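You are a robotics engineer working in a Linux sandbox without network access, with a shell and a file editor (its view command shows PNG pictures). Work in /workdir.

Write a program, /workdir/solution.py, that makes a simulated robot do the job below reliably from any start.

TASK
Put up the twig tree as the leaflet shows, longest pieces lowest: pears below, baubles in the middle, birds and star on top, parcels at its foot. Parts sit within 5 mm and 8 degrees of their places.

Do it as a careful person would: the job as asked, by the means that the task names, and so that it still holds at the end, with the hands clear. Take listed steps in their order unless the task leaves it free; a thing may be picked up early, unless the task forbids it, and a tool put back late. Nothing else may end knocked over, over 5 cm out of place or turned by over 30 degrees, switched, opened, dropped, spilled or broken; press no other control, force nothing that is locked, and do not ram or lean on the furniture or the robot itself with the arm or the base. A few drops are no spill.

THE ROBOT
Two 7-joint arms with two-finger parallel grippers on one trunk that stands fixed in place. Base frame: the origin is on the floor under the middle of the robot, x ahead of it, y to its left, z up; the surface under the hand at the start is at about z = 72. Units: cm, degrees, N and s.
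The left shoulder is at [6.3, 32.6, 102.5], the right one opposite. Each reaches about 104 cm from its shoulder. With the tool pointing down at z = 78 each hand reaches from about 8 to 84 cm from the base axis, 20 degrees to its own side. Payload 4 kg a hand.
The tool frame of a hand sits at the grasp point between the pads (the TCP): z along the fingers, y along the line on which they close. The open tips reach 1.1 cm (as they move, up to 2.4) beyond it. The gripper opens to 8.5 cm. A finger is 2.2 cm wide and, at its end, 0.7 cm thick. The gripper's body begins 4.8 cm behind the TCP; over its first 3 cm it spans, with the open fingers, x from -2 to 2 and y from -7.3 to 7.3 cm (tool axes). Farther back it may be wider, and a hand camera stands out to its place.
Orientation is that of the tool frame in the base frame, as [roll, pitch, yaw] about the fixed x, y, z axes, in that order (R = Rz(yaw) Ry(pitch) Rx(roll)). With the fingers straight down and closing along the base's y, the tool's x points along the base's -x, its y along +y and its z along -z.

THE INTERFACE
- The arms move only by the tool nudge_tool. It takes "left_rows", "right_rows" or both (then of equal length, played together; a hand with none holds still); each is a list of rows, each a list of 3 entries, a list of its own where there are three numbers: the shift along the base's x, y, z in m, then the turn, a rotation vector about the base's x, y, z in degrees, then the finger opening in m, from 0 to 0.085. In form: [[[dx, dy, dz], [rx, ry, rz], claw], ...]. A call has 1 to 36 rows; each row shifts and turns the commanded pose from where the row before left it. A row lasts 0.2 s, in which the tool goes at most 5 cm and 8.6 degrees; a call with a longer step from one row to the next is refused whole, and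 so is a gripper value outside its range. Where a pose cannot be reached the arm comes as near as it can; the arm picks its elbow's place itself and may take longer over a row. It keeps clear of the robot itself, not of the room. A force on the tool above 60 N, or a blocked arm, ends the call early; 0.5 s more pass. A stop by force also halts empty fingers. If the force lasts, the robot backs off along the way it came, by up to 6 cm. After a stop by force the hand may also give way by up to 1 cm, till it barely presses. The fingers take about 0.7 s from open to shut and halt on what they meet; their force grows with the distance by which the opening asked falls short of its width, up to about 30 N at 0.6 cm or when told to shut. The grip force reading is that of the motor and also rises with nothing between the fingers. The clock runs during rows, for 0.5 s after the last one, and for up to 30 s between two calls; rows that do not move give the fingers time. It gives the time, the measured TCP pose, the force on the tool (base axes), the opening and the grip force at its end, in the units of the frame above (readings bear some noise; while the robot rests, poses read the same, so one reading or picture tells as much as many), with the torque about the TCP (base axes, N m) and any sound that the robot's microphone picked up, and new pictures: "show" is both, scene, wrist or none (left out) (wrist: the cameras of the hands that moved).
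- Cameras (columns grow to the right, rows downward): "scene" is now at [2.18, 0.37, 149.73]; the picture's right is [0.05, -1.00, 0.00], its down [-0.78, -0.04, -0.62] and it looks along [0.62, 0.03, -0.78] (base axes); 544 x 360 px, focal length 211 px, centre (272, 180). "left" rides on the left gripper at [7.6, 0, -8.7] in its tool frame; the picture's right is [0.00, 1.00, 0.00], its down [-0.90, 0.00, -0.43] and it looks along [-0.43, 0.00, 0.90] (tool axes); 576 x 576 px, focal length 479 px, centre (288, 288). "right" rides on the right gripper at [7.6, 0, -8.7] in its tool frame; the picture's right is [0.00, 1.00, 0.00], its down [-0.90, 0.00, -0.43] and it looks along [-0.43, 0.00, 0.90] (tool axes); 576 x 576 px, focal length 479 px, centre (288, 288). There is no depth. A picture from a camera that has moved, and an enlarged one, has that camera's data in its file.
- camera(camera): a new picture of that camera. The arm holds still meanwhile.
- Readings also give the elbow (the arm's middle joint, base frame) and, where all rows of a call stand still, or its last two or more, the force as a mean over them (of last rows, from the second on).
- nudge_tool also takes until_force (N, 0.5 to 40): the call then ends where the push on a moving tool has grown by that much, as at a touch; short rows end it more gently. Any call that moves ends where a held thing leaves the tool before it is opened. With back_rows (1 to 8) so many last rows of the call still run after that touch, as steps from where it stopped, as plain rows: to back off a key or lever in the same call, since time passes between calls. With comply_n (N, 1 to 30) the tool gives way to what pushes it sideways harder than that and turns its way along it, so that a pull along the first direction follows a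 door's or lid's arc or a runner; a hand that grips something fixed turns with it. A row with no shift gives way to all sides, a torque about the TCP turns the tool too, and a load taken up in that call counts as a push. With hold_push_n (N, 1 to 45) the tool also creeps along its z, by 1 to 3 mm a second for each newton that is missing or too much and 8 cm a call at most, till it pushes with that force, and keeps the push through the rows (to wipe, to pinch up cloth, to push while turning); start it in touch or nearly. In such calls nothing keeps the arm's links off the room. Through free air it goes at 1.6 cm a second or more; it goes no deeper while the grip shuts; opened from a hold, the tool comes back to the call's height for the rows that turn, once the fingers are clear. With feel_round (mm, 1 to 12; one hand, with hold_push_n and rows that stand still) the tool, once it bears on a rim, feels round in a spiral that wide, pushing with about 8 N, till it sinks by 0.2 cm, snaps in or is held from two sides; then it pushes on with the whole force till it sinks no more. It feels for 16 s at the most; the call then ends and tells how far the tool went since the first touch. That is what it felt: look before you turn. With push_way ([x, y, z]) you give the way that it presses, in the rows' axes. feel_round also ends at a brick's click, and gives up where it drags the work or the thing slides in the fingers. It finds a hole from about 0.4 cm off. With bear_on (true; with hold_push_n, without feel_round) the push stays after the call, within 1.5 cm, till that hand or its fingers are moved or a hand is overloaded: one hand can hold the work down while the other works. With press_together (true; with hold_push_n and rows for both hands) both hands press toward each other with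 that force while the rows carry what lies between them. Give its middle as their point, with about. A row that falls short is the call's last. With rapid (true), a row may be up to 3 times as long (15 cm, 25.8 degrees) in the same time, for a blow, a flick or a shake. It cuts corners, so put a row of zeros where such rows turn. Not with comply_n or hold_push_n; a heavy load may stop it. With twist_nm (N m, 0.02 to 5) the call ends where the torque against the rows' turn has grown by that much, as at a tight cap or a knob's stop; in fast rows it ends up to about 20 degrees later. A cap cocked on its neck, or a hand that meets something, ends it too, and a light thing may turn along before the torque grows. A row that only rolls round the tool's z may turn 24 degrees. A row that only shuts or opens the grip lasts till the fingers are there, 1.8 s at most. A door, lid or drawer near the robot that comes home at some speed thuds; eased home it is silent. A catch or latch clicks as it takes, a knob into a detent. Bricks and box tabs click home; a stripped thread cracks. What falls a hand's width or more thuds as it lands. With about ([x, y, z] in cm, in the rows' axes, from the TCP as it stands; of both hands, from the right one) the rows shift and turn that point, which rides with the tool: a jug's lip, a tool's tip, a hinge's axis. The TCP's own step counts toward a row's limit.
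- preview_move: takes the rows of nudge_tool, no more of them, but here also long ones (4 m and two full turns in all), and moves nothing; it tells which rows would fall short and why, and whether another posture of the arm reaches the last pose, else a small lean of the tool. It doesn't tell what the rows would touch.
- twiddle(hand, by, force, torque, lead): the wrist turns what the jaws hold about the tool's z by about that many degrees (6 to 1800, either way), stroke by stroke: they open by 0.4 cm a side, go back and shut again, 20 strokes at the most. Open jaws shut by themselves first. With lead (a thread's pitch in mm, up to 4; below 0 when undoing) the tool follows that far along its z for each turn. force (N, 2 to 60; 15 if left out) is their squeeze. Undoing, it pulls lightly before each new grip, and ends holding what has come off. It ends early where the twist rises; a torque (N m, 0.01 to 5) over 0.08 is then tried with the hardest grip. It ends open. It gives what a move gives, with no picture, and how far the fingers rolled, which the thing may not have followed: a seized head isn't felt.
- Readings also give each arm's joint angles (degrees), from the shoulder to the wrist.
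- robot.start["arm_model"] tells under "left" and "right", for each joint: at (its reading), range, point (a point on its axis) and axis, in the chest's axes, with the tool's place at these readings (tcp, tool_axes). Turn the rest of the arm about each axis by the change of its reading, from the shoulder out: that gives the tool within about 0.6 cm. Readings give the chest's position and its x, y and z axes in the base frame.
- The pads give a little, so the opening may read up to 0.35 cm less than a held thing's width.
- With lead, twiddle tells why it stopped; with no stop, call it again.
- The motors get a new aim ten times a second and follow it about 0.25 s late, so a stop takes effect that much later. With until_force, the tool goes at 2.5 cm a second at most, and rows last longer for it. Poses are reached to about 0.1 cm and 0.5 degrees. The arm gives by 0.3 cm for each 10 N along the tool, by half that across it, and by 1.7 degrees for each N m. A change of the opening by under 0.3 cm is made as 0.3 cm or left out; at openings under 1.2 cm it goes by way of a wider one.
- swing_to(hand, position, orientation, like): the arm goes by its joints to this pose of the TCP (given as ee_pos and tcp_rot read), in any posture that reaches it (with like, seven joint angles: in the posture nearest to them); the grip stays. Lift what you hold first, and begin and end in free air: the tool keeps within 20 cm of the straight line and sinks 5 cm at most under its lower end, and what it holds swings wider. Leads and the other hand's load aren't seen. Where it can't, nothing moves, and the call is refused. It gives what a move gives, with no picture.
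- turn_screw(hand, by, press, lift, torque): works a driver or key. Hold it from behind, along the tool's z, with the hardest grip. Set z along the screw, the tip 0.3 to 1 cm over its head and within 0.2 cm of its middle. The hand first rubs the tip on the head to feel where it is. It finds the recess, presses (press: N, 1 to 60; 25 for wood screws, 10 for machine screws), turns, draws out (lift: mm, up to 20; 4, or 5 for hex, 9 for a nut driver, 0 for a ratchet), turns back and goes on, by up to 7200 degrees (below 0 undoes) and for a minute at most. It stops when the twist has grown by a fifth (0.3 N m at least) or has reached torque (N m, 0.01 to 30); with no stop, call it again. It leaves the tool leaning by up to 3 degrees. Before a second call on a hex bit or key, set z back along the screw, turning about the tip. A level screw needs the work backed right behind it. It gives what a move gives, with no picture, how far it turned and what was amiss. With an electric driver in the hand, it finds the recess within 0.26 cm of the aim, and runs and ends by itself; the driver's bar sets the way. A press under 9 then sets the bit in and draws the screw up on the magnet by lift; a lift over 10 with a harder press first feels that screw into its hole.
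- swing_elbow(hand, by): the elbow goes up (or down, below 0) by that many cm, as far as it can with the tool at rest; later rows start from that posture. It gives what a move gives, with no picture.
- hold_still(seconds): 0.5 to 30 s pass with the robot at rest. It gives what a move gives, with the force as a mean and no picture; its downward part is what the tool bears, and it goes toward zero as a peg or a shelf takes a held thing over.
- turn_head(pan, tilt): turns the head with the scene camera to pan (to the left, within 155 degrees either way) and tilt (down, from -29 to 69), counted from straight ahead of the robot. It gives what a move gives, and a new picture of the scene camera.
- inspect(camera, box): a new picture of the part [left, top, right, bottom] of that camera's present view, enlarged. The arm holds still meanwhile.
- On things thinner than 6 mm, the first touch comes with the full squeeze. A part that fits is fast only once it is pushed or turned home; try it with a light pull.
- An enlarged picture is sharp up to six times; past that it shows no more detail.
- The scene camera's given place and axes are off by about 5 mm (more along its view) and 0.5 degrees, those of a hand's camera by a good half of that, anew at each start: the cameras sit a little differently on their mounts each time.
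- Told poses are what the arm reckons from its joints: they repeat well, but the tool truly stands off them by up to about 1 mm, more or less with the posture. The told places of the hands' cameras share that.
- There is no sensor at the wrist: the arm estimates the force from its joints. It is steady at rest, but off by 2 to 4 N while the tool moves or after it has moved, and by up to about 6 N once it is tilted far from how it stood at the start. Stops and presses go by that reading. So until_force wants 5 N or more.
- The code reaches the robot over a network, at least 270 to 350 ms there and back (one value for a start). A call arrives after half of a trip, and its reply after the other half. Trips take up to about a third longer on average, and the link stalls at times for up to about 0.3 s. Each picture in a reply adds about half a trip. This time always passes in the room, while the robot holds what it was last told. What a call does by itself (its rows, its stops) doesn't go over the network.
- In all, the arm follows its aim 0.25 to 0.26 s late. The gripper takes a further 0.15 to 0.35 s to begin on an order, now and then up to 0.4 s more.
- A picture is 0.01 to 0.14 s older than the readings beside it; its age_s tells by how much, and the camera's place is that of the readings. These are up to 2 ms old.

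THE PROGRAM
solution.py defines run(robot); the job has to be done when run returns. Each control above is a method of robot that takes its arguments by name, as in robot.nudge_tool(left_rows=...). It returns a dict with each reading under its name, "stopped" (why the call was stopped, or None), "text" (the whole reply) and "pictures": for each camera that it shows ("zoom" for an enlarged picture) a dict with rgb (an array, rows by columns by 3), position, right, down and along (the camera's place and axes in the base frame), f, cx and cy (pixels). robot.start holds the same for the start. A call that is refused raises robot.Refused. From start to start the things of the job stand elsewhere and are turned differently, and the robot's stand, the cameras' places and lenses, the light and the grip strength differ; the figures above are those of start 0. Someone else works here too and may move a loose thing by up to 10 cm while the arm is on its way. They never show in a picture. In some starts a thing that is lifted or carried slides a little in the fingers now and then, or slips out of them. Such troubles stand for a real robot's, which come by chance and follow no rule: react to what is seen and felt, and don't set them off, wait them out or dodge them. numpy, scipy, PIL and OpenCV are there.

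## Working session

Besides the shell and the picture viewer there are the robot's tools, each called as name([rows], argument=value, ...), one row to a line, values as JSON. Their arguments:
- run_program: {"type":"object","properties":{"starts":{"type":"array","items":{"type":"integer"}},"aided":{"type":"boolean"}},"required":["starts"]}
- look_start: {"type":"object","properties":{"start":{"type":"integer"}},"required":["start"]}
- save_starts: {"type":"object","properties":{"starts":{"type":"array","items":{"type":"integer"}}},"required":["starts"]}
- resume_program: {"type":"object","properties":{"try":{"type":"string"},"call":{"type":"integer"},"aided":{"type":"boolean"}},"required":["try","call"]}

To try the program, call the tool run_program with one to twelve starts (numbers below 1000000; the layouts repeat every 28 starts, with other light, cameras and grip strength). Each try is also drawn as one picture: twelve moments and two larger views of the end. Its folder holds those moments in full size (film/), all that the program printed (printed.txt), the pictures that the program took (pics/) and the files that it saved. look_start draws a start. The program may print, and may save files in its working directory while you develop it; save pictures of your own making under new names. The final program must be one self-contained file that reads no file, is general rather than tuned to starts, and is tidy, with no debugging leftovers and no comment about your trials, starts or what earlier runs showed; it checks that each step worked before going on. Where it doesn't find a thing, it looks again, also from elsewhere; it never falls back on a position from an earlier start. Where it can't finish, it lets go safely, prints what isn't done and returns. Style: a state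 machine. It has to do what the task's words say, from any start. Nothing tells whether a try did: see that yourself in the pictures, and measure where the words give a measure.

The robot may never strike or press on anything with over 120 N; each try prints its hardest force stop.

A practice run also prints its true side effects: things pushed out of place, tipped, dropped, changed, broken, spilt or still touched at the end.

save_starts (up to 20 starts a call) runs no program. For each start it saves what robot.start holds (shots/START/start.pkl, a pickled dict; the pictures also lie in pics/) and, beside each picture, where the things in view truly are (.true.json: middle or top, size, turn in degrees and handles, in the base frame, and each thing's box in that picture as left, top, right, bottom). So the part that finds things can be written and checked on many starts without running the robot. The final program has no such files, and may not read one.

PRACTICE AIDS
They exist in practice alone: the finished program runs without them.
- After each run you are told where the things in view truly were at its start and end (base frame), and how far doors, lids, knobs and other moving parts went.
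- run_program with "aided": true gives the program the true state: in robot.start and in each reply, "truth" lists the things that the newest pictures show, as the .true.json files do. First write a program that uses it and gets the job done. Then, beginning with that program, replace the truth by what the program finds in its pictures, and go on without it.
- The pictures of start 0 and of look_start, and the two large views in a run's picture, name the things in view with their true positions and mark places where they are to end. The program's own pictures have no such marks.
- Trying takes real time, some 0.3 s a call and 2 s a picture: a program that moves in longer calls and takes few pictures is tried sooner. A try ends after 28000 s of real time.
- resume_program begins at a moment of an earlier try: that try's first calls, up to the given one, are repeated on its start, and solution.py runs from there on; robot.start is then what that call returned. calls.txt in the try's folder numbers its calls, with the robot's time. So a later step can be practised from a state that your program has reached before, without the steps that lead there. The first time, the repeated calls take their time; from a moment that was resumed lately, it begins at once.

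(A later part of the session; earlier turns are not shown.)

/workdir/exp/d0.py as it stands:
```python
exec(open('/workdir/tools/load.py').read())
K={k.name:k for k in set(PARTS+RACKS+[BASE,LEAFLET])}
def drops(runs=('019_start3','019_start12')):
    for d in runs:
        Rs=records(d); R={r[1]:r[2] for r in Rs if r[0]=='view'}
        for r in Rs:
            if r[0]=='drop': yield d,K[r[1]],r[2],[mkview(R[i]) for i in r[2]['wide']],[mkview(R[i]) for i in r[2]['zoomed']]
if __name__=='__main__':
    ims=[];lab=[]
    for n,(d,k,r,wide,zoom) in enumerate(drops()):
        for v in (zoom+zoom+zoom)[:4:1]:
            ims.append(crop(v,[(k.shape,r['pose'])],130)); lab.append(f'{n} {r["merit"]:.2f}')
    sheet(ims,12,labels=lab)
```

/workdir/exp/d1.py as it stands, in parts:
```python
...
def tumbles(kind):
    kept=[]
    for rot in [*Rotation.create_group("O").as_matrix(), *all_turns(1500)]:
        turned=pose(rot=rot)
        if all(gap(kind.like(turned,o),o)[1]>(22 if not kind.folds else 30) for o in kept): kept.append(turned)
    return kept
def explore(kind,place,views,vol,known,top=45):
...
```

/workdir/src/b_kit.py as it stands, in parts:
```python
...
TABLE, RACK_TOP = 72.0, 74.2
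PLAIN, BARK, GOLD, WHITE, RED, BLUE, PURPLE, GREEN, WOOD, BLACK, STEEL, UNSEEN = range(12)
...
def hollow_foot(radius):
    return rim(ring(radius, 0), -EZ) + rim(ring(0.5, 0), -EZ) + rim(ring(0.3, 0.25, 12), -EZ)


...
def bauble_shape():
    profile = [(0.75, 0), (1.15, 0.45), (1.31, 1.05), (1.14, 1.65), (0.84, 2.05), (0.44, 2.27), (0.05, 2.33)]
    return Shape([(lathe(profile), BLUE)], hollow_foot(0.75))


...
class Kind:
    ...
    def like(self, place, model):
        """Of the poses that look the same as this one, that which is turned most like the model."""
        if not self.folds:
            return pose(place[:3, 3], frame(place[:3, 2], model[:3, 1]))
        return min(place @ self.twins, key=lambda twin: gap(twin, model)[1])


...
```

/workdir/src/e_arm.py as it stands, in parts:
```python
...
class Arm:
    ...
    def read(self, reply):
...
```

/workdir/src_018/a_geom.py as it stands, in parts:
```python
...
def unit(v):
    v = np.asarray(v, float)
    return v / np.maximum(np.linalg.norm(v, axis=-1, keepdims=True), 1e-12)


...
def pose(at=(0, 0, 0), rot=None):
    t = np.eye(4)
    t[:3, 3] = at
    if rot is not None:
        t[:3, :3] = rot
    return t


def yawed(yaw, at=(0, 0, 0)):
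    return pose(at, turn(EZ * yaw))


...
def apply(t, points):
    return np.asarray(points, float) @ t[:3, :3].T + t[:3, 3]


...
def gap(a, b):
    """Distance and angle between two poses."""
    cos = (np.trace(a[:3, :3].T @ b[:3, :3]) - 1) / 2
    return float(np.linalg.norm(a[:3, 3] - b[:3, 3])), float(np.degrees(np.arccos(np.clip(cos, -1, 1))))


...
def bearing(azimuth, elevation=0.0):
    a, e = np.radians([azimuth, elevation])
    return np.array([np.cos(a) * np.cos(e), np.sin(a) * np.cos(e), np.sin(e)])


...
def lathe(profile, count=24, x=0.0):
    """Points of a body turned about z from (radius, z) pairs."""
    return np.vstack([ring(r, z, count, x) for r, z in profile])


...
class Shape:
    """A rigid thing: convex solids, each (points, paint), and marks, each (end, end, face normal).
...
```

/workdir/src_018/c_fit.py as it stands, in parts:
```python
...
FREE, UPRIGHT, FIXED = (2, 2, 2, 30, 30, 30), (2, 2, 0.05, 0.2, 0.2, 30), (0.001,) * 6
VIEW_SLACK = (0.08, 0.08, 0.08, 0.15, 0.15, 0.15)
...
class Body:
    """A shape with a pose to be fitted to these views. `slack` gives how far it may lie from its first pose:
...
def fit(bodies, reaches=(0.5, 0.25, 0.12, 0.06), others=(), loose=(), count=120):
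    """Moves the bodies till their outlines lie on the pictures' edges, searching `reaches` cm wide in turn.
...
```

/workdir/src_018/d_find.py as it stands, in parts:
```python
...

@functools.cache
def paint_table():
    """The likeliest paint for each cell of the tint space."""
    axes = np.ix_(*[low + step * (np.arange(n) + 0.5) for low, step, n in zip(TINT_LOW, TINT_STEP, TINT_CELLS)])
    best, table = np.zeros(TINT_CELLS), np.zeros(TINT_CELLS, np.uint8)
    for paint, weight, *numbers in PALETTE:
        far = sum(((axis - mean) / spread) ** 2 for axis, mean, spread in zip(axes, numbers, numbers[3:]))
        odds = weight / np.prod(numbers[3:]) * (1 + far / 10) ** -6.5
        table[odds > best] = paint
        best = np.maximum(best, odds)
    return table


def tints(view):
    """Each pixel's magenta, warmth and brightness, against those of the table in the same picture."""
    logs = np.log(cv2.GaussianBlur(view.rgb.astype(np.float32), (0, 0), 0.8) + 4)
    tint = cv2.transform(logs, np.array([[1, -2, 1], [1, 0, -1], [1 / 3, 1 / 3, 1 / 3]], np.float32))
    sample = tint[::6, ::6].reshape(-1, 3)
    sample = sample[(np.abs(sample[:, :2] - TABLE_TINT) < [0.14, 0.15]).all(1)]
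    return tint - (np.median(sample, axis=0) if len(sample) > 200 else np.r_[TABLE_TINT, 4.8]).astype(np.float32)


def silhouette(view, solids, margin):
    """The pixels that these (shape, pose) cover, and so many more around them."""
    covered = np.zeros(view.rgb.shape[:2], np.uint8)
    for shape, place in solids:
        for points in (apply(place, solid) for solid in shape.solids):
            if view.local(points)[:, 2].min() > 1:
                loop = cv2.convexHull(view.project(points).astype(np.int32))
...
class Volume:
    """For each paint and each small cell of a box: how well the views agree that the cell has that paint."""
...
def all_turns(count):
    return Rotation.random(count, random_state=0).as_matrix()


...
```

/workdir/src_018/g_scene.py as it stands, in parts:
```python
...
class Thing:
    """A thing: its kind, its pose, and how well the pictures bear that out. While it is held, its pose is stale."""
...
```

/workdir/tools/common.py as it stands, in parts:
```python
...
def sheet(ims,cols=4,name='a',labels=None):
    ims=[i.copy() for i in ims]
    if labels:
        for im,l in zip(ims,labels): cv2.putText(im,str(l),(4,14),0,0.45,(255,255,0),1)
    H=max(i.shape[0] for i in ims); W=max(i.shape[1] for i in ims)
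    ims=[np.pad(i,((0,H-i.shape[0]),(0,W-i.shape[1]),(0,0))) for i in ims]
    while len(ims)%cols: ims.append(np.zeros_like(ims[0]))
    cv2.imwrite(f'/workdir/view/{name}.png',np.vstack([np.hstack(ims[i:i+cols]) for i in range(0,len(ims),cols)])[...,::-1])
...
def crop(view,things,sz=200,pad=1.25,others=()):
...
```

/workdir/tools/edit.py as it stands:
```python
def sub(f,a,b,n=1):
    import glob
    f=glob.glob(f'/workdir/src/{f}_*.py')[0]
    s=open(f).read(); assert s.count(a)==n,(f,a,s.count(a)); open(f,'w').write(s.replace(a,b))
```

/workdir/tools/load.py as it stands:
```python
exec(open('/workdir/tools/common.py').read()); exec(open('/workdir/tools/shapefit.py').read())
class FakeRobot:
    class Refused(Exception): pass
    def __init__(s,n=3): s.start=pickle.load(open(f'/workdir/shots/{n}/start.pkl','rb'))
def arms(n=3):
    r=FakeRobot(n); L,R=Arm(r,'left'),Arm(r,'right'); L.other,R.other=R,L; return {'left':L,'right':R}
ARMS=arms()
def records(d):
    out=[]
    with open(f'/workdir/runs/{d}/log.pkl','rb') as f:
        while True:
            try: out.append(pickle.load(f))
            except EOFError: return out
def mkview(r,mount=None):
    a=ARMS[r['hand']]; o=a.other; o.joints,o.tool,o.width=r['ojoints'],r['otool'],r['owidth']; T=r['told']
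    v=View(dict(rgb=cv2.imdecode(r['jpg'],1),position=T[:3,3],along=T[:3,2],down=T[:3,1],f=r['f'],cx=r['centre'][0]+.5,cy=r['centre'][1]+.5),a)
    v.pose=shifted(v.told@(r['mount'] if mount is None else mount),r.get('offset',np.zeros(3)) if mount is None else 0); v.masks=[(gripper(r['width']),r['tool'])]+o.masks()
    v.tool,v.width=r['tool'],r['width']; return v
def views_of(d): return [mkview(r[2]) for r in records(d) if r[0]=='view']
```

View /workdir/view/a.png

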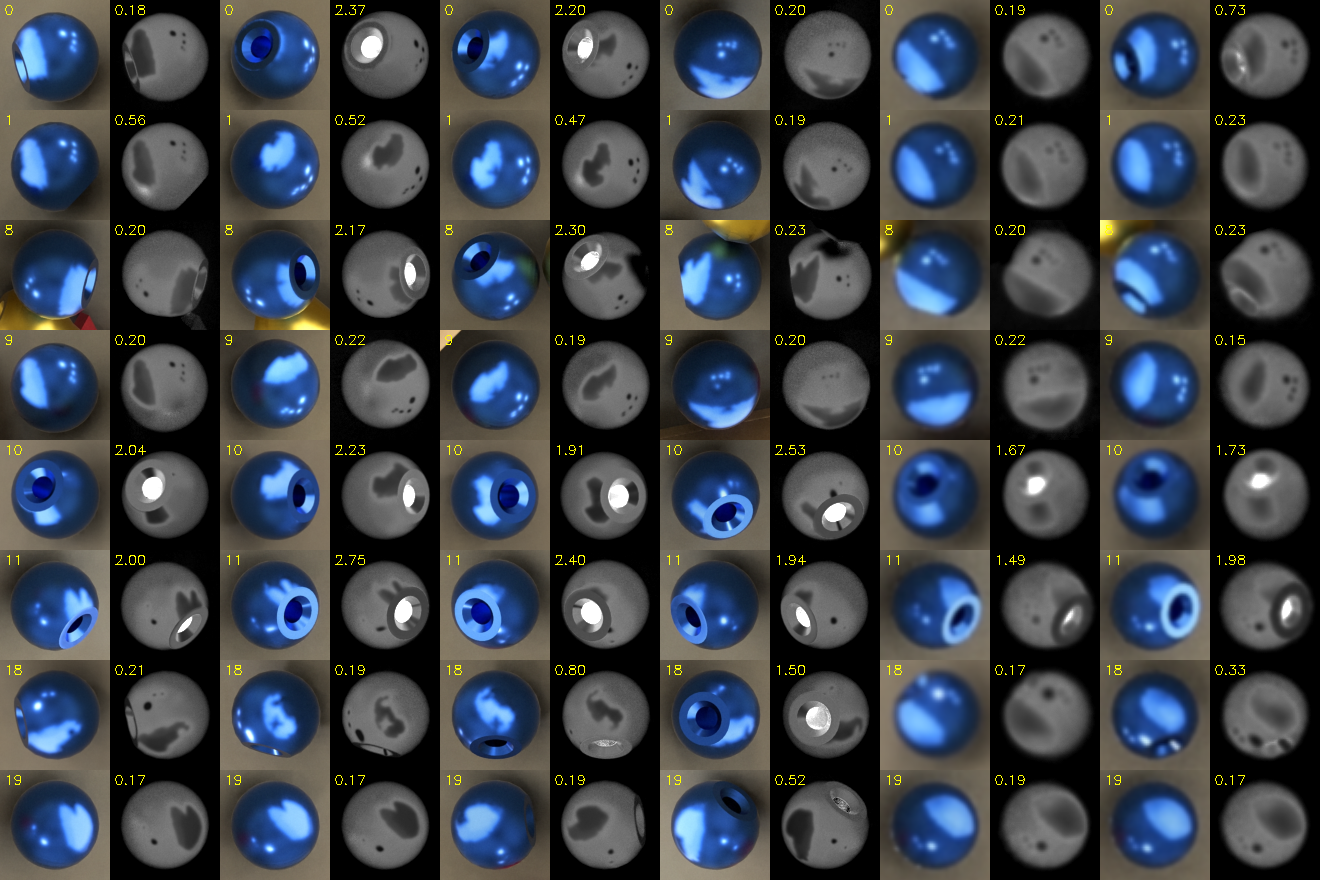

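```bash
cd /workdir && cat > exp/d3.py <<'EOF'
_m=__name__; __name__='x'; exec(open('/workdir/exp/d1.py').read()); __name__=_m
res=pickle.load(open('/workdir/view/droptruth.pkl','rb'))
ims=[];lab=[]
for n,(d,k,r,wide,zoom) in enumerate(drops()):
    known=[Thing(K[a],b) for a,b in r['known']]; c=apply(r['pose'],k.shape.centre); t0=time.time()
    vol=Volume(zoom,c-3.5,c+3.5,r['table'],known)
    o=explore(k,r['pose'],zoom,vol,[t.solid for t in known],top=60); dt=time.time()-t0
    s=f'{n} {k.name} {len(tumbles(k))} {len(zoom)} {dt:.0f}s'
    for th in (0.35,0.55,0.65):
        oo=sorted(o,key=lambda x:-(x[1]-th)*x[2]); b=oo[0]
        riv=[x for x in oo if gap(k.like(x[4],b[4]),b[4])[1]>25][0]
        s+=f' | {(b[1]-th)*b[2]:.0f} ({b[1]:.2f}) riv {(riv[1]-th)*riv[2]:.0f} d{gap(k.like(b[4],res[n]),res[n])[1]:.0f} z{b[4][2,2]:.2f}'
        if th==0.55: B=b
    print(s,flush=True)
    if k.name=='bauble':
        for v in (zoom+zoom+zoom)[:4:1]: ims.append(crop(v,[(k.shape,B[4])],160)); lab.append(f'{n}')
sheet(ims,8,labels=lab)
EOF
python3 exp/d3.py
```

```text
0 bauble 53 4 6s | 275 (0.72) riv 141 d0 z-0.33 | 125 (0.72) riv 46 d0 z-0.33 | 51 (0.72) riv 6 d0 z-0.33
1 bauble 53 4 3s | 156 (0.66) riv 155 d0 z0.10 | 73 (0.73) riv 66 d34 z0.63 | 33 (0.73) riv 26 d34 z0.63
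2 bird 243 4 8s | 144 (0.61) riv 106 d110 z-0.36 | 32 (0.61) riv -10 d110 z-0.36 | -24 (0.61) riv -67 d110 z-0.36
3 pear 53 4 5s | 214 (0.87) riv 63 d0 z0.20 | 132 (0.87) riv -0 d0 z0.20 | 92 (0.87) riv -32 d0 z0.20
4 pear 53 4 3s | 246 (0.83) riv 49 d0 z-0.44 | 143 (0.83) riv -43 d0 z-0.44 | 91 (0.83) riv -77 d0 z-0.44
5 purple parcel 77 4 9s | 506 (0.93) riv 442 d0 z0.00 | 332 (0.93) riv 269 d0 z0.00 | 245 (0.93) riv 183 d0 z0.00
6 red parcel 77 4 9s | 555 (0.92) riv 474 d0 z0.00 | 359 (0.92) riv 278 d0 z0.00 | 261 (0.92) riv 180 d0 z0.00
7 white parcel 77 4 9s | 606 (0.88) riv 450 d0 z-0.00 | 375 (0.88) riv 274 d0 z-0.00 | 260 (0.88) riv 186 d0 z-0.00
8 bauble 53 4 4s | 295 (0.76) riv 137 d0 z-0.34 | 152 (0.76) riv 59 d0 z-0.34 | 80 (0.76) riv 21 d0 z-0.34
9 bauble 53 4 4s | 164 (0.62) riv 151 d100 z-0.39 | 61 (0.70) riv 57 d54 z0.82 | 21 (0.70) riv 17 d54 z0.82
10 bauble 53 4 3s | 422 (0.81) riv 215 d35 z-1.00 | 238 (0.81) riv 99 d35 z-1.00 | 146 (0.81) riv 59 d35 z-1.00
11 bauble 53 4 3s | 428 (0.84) riv 209 d0 z-0.90 | 252 (0.84) riv 103 d0 z-0.90 | 164 (0.84) riv 63 d0 z-0.90
12 bird 243 4 4s | 189 (0.86) riv 36 d0 z1.00 | 114 (0.86) riv -37 d0 z1.00 | 77 (0.86) riv -73 d0 z1.00
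13 pear 53 4 4s | 290 (0.85) riv 38 d0 z-0.42 | 173 (0.85) riv -36 d0 z-0.42 | 114 (0.85) riv -72 d0 z-0.42
14 pear 53 4 4s | 255 (0.84) riv 41 d0 z-0.43 | 150 (0.84) riv -41 d0 z-0.43 | 98 (0.84) riv -76 d0 z-0.43
15 red parcel 77 4 5s | 553 (0.89) riv 478 d0 z-0.01 | 347 (0.89) riv 277 d0 z-0.01 | 244 (0.89) riv 177 d0 z-0.01
16 white parcel 77 4 6s | 409 (0.79) riv 341 d0 z0.00 | 224 (0.79) riv 161 d0 z0.00 | 132 (0.79) riv 72 d0 z0.00
17 purple parcel 77 4 6s | 483 (0.89) riv 428 d0 z0.00 | 305 (0.89) riv 197 d0 z0.00 | 216 (0.89) riv 81 d0 z0.00
18 bauble 53 4 4s | 237 (0.67) riv 205 d24 z-0.68 | 96 (0.79) riv 96 d170 z0.66 | 56 (0.79) riv 56 d170 z0.66
19 bauble 53 4 3s | 236 (0.75) riv 224 d13 z0.44 | 122 (0.79) riv 120 d5 z0.32 | 80 (0.85) riv 78 d62 z0.64
20 bird 243 4 4s | 306 (0.86) riv 192 d0 z-0.38 | 186 (0.86) riv 73 d0 z-0.38 | 127 (0.86) riv 13 d0 z-0.38
21 pear 53 4 4s | 224 (0.78) riv 43 d0 z-0.43 | 120 (0.78) riv -25 d0 z-0.43 | 67 (0.78) riv -60 d0 z-0.43
22 pear 53 4 4s | 160 (0.86) riv 78 d0 z0.72 | 97 (0.86) riv 15 d0 z0.72 | 66 (0.86) riv -14 d0 z0.72
```

View /workdir/view/a.png

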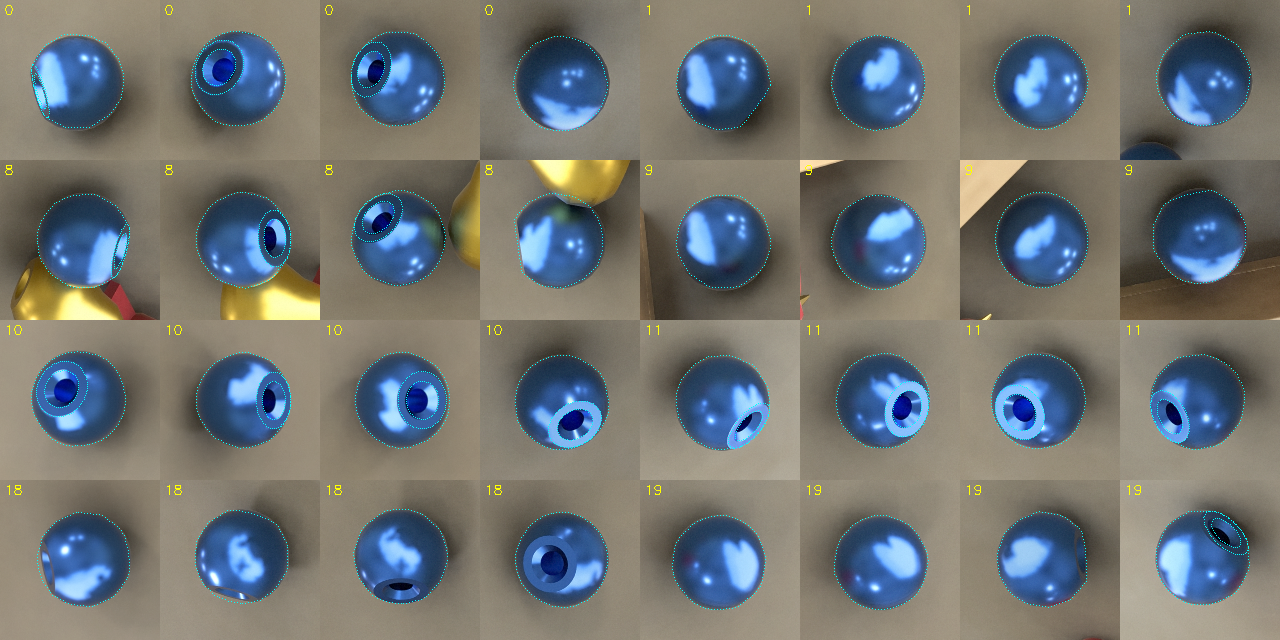

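```bash
cd /workdir && cat > /tmp/e3.py <<'EOF'
exec(open('tools/edit.py').read())
sub('b','''    profile = [(0.75, 0), (1.15, 0.45), (1.31, 1.05), (1.14, 1.65), (0.84, 2.05), (0.44, 2.27), (0.05, 2.33)]
    return Shape([(lathe(profile), BLUE)], hollow_foot(0.75))''','''    profile = [1.3 * bearing(0, latitude)[::2] + (0, 1.05) for latitude in np.linspace(-53.9, 88, 11)]
    return Shape([(lathe(profile), BLUE)], hollow_foot(0.76))''')
EOF
python3 /tmp/e3.py; cat > exp/d4.py <<'EOF'
_m=__name__; __name__='x'; exec(open('/workdir/exp/d1.py').read()); __name__=_m
res=pickle.load(open('/workdir/view/droptruth.pkl','rb'))
ims=[];lab=[]
TH=float(sys.argv[1]) if len(sys.argv)>1 else 0.55
def low(k,P): return apply(P,k.shape.points)[:,2].min()-TABLE
for n,(d,k,r,wide,zoom) in enumerate(drops()):
    if k.name!='bauble': continue
    known=[Thing(K[a],b) for a,b in r['known']]; c=apply(r['pose'],k.shape.centre); t0=time.time(); S=[t.solid for t in known]
    P=r['pose']; s=f'{n}'
    for reaches in ((0.5,0.3,0.15,0.08),(0.25,0.15,0.08)):
        a=k.anchor[0]; out=[]
        for t in tumbles(k):
            b=Body(k.shape,P@pose(a)@t@pose(-a),zoom,FREE,pivot=a); fit([b],reaches,S); out.append(b)
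        val=lambda b:(b.score-TH)*b.seen
        out.sort(key=lambda b:-val(b)); b=out[0]; riv=[x for x in out if gap(k.like(x.pose,b.pose),b.pose)[1]>25][0]
        s+=f' | {val(b):.0f} ({b.score:.2f}) z{b.pose[2,2]:.2f} low{low(k,b.pose):.2f} riv {val(riv):.0f} z{riv.pose[2,2]:.2f} low{low(k,riv.pose):.2f}'
        fit([b],(0.2,0.1,0.06),S,[([v],VIEW_SLACK) for v in zoom]); P=b.pose; s+=f' al {b.score:.2f}'
    print(s,f'{time.time()-t0:.0f}s',apply(P,(0,0,1.05)).round(2),flush=True)
    for v in (zoom+zoom+zoom)[:4:1]: ims.append(crop(v,[(k.shape,P)],160)); lab.append(f'{n} el{np.degrees(np.arcsin(unit(v.eye-c)[2])):.0f}')
sheet(ims,8,labels=lab)
EOF
python3 exp/d4.py
```

```text
0 | 112 (0.70) z-0.34 low-0.10 riv 33 z0.98 low-0.00 al 0.88 | 247 (0.88) z-0.33 low-0.19 riv 116 z0.83 low-0.19 al 0.88 8s [49.99 16.05 73.07]
1 | 68 (0.72) z0.65 low-0.14 riv 55 z0.68 low-0.15 al 0.87 | 128 (0.87) z0.63 low-0.23 riv 118 z0.77 low-0.23 al 0.88 6s [45.73 12.66 73.  ]
8 | 125 (0.72) z-0.33 low-0.04 riv 44 z0.58 low-0.04 al 0.85 | 213 (0.85) z-0.33 low-0.19 riv 89 z0.89 low-0.17 al 0.85 7s [50.34 22.35 73.05]
9 | 53 (0.68) z0.61 low-0.29 riv 51 z1.00 low-0.11 al 0.84 | 116 (0.84) z0.60 low-0.37 riv 114 z0.94 low-0.31 al 0.84 6s [53.12 12.98 72.87]
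10 | 216 (0.79) z-1.00 low-0.00 riv 91 z0.61 low-0.01 al 0.84 | 263 (0.84) z-1.00 low-0.16 riv 120 z0.69 low-0.16 al 0.84 6s [41.76 19.2  73.07]
11 | 244 (0.83) z-0.90 low-0.03 riv 96 z0.75 low-0.03 al 0.89 | 293 (0.88) z-0.90 low-0.11 riv 129 z0.65 low-0.13 al 0.89 5s [ 58.18 -34.06  73.11]
18 | 222 (0.84) z-0.66 low-0.02 riv 96 z0.92 low-0.00 al 0.86 | 245 (0.86) z-0.66 low-0.15 riv 106 z0.55 low-0.16 al 0.87 5s [35.5  -8.43 73.09]
19 | 175 (0.84) z0.28 low-0.09 riv 114 z0.91 low-0.07 al 0.85 | 183 (0.85) z0.28 low-0.22 riv 124 z0.80 low-0.23 al 0.85 6s [ 52.52 -35.46  73.01]
```

View /workdir/view/a.png

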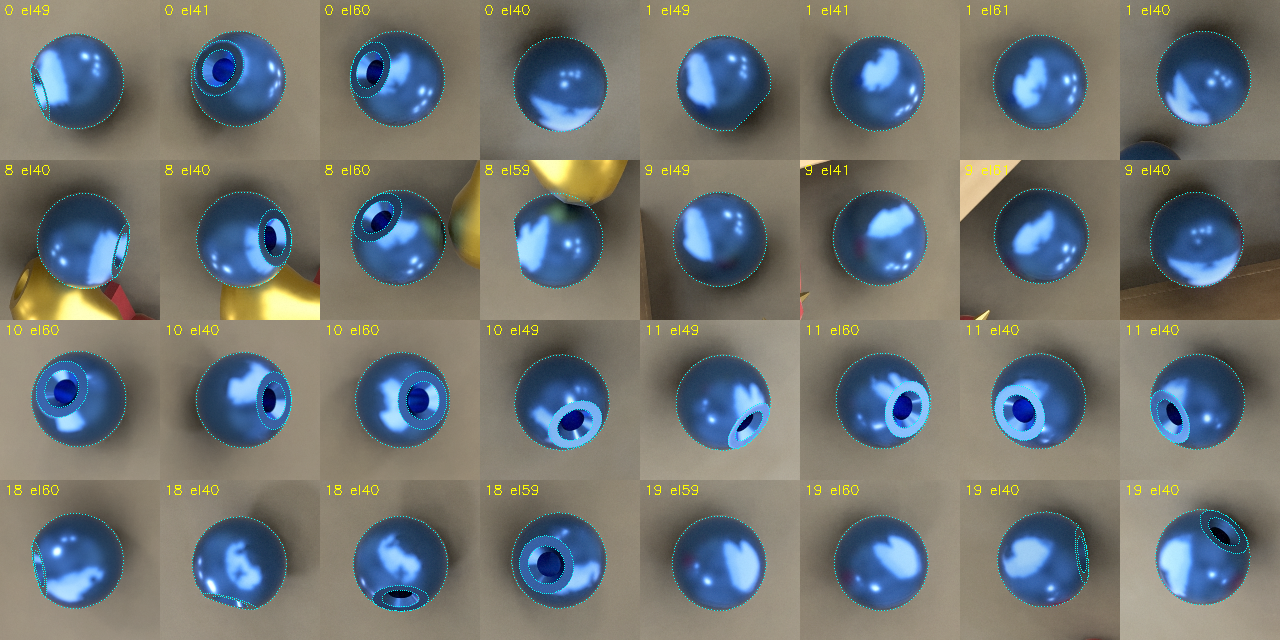

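```bash
cd /workdir && cat > /tmp/e4.py <<'EOF'
exec(open('tools/edit.py').read())
sub('b','''[1.3 * bearing(0, latitude)[::2] + (0, 1.05) for latitude in np.linspace(-53.9, 88, 11)]''','''[1.29 * bearing(0, latitude)[::2] + (0, 1.05) for latitude in np.linspace(-54.5, 88, 11)]''')
s=open('src/d_find.py').read()
s+='''

@functools.cache
def tumbles(kind):
    """Turns about its anchor that cover all the ways in which a thing may lie."""
    kept, anchor = [], kind.anchor[0]
    for rot in [*Rotation.create_group("O").as_matrix(), *all_turns(1000)]:
        if all(gap(kind.like(pose(rot=rot), other), other)[1] > (30 if kind.folds else 20) for other in kept):
            kept.append(pose(rot=rot))
    return pose(anchor) @ np.array(kept) @ pose(-anchor)


def find_turn(thing, views, others):
    """Fits a small part anew from turns all round, for views that show it large. It likely rests on the table."""
    def credit(body):
        off_table = abs(apply(body.pose, shape.points)[:, 2].min() - TABLE)
        return (body.score - 0.55) * body.seen - 200 * min(off_table, 0.3) + 15 * (body in upright)

    shape, anchor = thing.kind.shape, thing.kind.anchor[0]
    upright = [Body(shape, yawed(yaw, apply(thing.pose, anchor) - anchor), views, (2, 2, 2, 0.2, 0.2, 30))
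               for yaw in range(0, 360, 30)]
    bodies = upright + [Body(shape, place, views, pivot=anchor) for place in thing.pose @ tumbles(thing.kind)]
    for reaches, kept in (((0.6, 0.4, 0.2), 24), ((0.4, 0.2, 0.12, 0.08), 1)):
        for body in bodies:
            fit([body], reaches, others)
        bodies = sorted(bodies, key=credit)[-kept:]
    return Thing(thing.kind, bodies[0].pose, bodies[0].score, bodies[0] in upright)
'''
open('src/d_find.py','w').write(s)
EOF
python3 /tmp/e4.py; cat > exp/d5.py <<'EOF'
_m=__name__; __name__='x'; exec(open('/workdir/exp/d0.py').read()); __name__=_m
res=pickle.load(open('/workdir/view/droptruth.pkl','rb'))
ims=[];lab=[]
for n,(d,k,r,wide,zoom) in enumerate(drops()):
    S=[(K[a].shape,b) for a,b in r['known']]; t0=time.time()
    t=find_turn(Thing(k,r['pose']),zoom,S); P=t.pose
    print(n,k.name,len(tumbles(k)),f'{time.time()-t0:.0f}s sc {t.merit:.2f} up {t.upright} z{P[2,2]:.2f} low {apply(P,k.shape.points)[:,2].min()-TABLE:.2f} d{gap(k.like(P,res[n]),res[n])[1]:.0f}',flush=True)
    if k.name in('bird',) or n in (1,9,3,22,16):
        for v in (zoom+zoom+zoom)[:4:1]: ims.append(crop(v,[(k.shape,P)],160)); lab.append(f'{n}')
sheet(ims,8,labels=lab)
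EOF
python3 exp/d5.py
```

```text
0 bauble 66 7s sc 0.71 up False z-0.33 low -0.09 d1
1 bauble 66 4s sc 0.76 up False z0.53 low -0.12 d32
2 bird 218 15s sc 0.76 up False z-0.38 low -0.08 d0
3 pear 66 7s sc 0.87 up False z0.20 low -0.12 d0
4 pear 66 4s sc 0.84 up False z-0.44 low -0.03 d0
5 purple parcel 76 10s sc 0.93 up False z-0.00 low -0.05 d0
6 red parcel 76 9s sc 0.92 up False z0.00 low -0.03 d0
7 white parcel 76 7s sc 0.87 up False z-0.00 low -0.02 d0
8 bauble 66 4s sc 0.75 up False z-0.33 low -0.02 d1
9 bauble 66 5s sc 0.70 up True z1.00 low -0.04 d105
10 bauble 66 4s sc 0.82 up False z0.68 low 0.00 d178
11 bauble 66 3s sc 0.85 up False z-0.90 low -0.02 d0
12 bird 218 10s sc 0.85 up True z1.00 low 0.01 d0
13 pear 66 5s sc 0.86 up False z-0.42 low -0.02 d0
14 pear 66 3s sc 0.85 up False z-0.43 low -0.04 d0
15 red parcel 76 7s sc 0.89 up False z-0.01 low -0.00 d0
16 white parcel 76 6s sc 0.80 up False z-0.00 low 0.01 d0
17 purple parcel 76 5s sc 0.89 up False z0.00 low -0.00 d0
18 bauble 66 3s sc 0.85 up False z-0.66 low -0.01 d22
19 bauble 66 4s sc 0.85 up False z0.29 low -0.08 d0
20 bird 218 10s sc 0.86 up False z-0.38 low -0.03 d0
21 pear 66 3s sc 0.80 up False z-0.43 low -0.02 d0
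22 pear 66 4s sc 0.80 up False z0.69 low -0.09 d3
```

View /workdir/view/a.png

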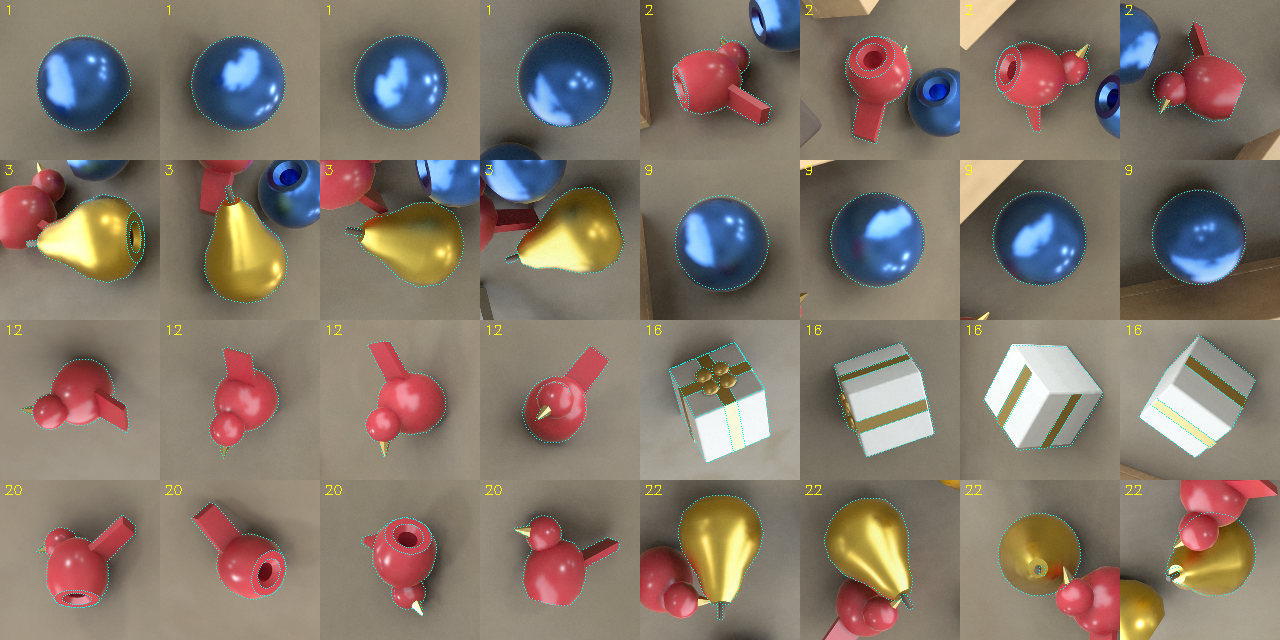

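```bash
cd /workdir && cat > exp/d6.py <<'EOF'
_m=__name__; __name__='x'; exec(open('/workdir/exp/d0.py').read()); __name__=_m
Z={0:-.33,8:-.33,10:-1,11:-.9,18:-.66,19:.28,9:1,1:.58}
src=open('/workdir/src/d_find.py').read(); src=src[src.index('@functools.cache\ndef tumbles'):]
D=[(n,)+x for n,x in enumerate(drops()) if x[1].name=='bauble']
for sp,r1,kept in eval(sys.argv[1]):
    exec(src.replace('else 20',f'else {sp}').replace('((0.6, 0.4, 0.2), 24)',f'({r1}, {kept})').replace('(0.4, 0.2, 0.12, 0.08)','(0.25, 0.15, 0.08)').replace('all_turns(1000)','all_turns(1500)'))
    rng=np.random.default_rng(1); s=''; t0=time.time()
    for n,d,k,r,wide,zoom in D:
        S=[(K[a].shape,b) for a,b in r['known']]; ok=0
        for _ in range(4):
            a=k.anchor[0]; P=pose(apply(r['pose'],a)+rng.normal(0,0.1,3),Rotation.random(random_state=rng.integers(9999)).as_matrix())@pose(-a)
            ok+=abs(find_turn(Thing(k,P),zoom,S).pose[2,2]-Z[n])<0.12
        s+=f' {n}:{ok}'
    print(sp,r1,kept,len(tumbles(k)),s,f'{(time.time()-t0)/32:.1f}s',flush=True)
EOF
(python3 exp/d6.py "[(20,(0.5,0.3,0.15,0.08),24),(13,(0.6,0.4,0.2),24)]" &  python3 exp/d6.py "[(13,(0.4,0.25,0.12),24),(13,(0.5,0.3,0.15,0.08),12)]"; wait)
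```

```text
20 (0.5, 0.3, 0.15, 0.08) 24 67  0:4 1:4 8:4 9:4 10:3 11:2 18:4 19:4 3.8s
13 (0.4, 0.25, 0.12) 24 140  0:4 1:4 8:4 9:4 10:4 11:4 18:4 19:4 5.9s
13 (0.6, 0.4, 0.2) 24 140  0:4 1:4 8:4 9:4 10:4 11:4 18:4 19:4 6.4s
13 (0.5, 0.3, 0.15, 0.08) 12 140  0:4 1:3 8:4 9:4 10:4 11:4 18:4 19:4 7.1s
```

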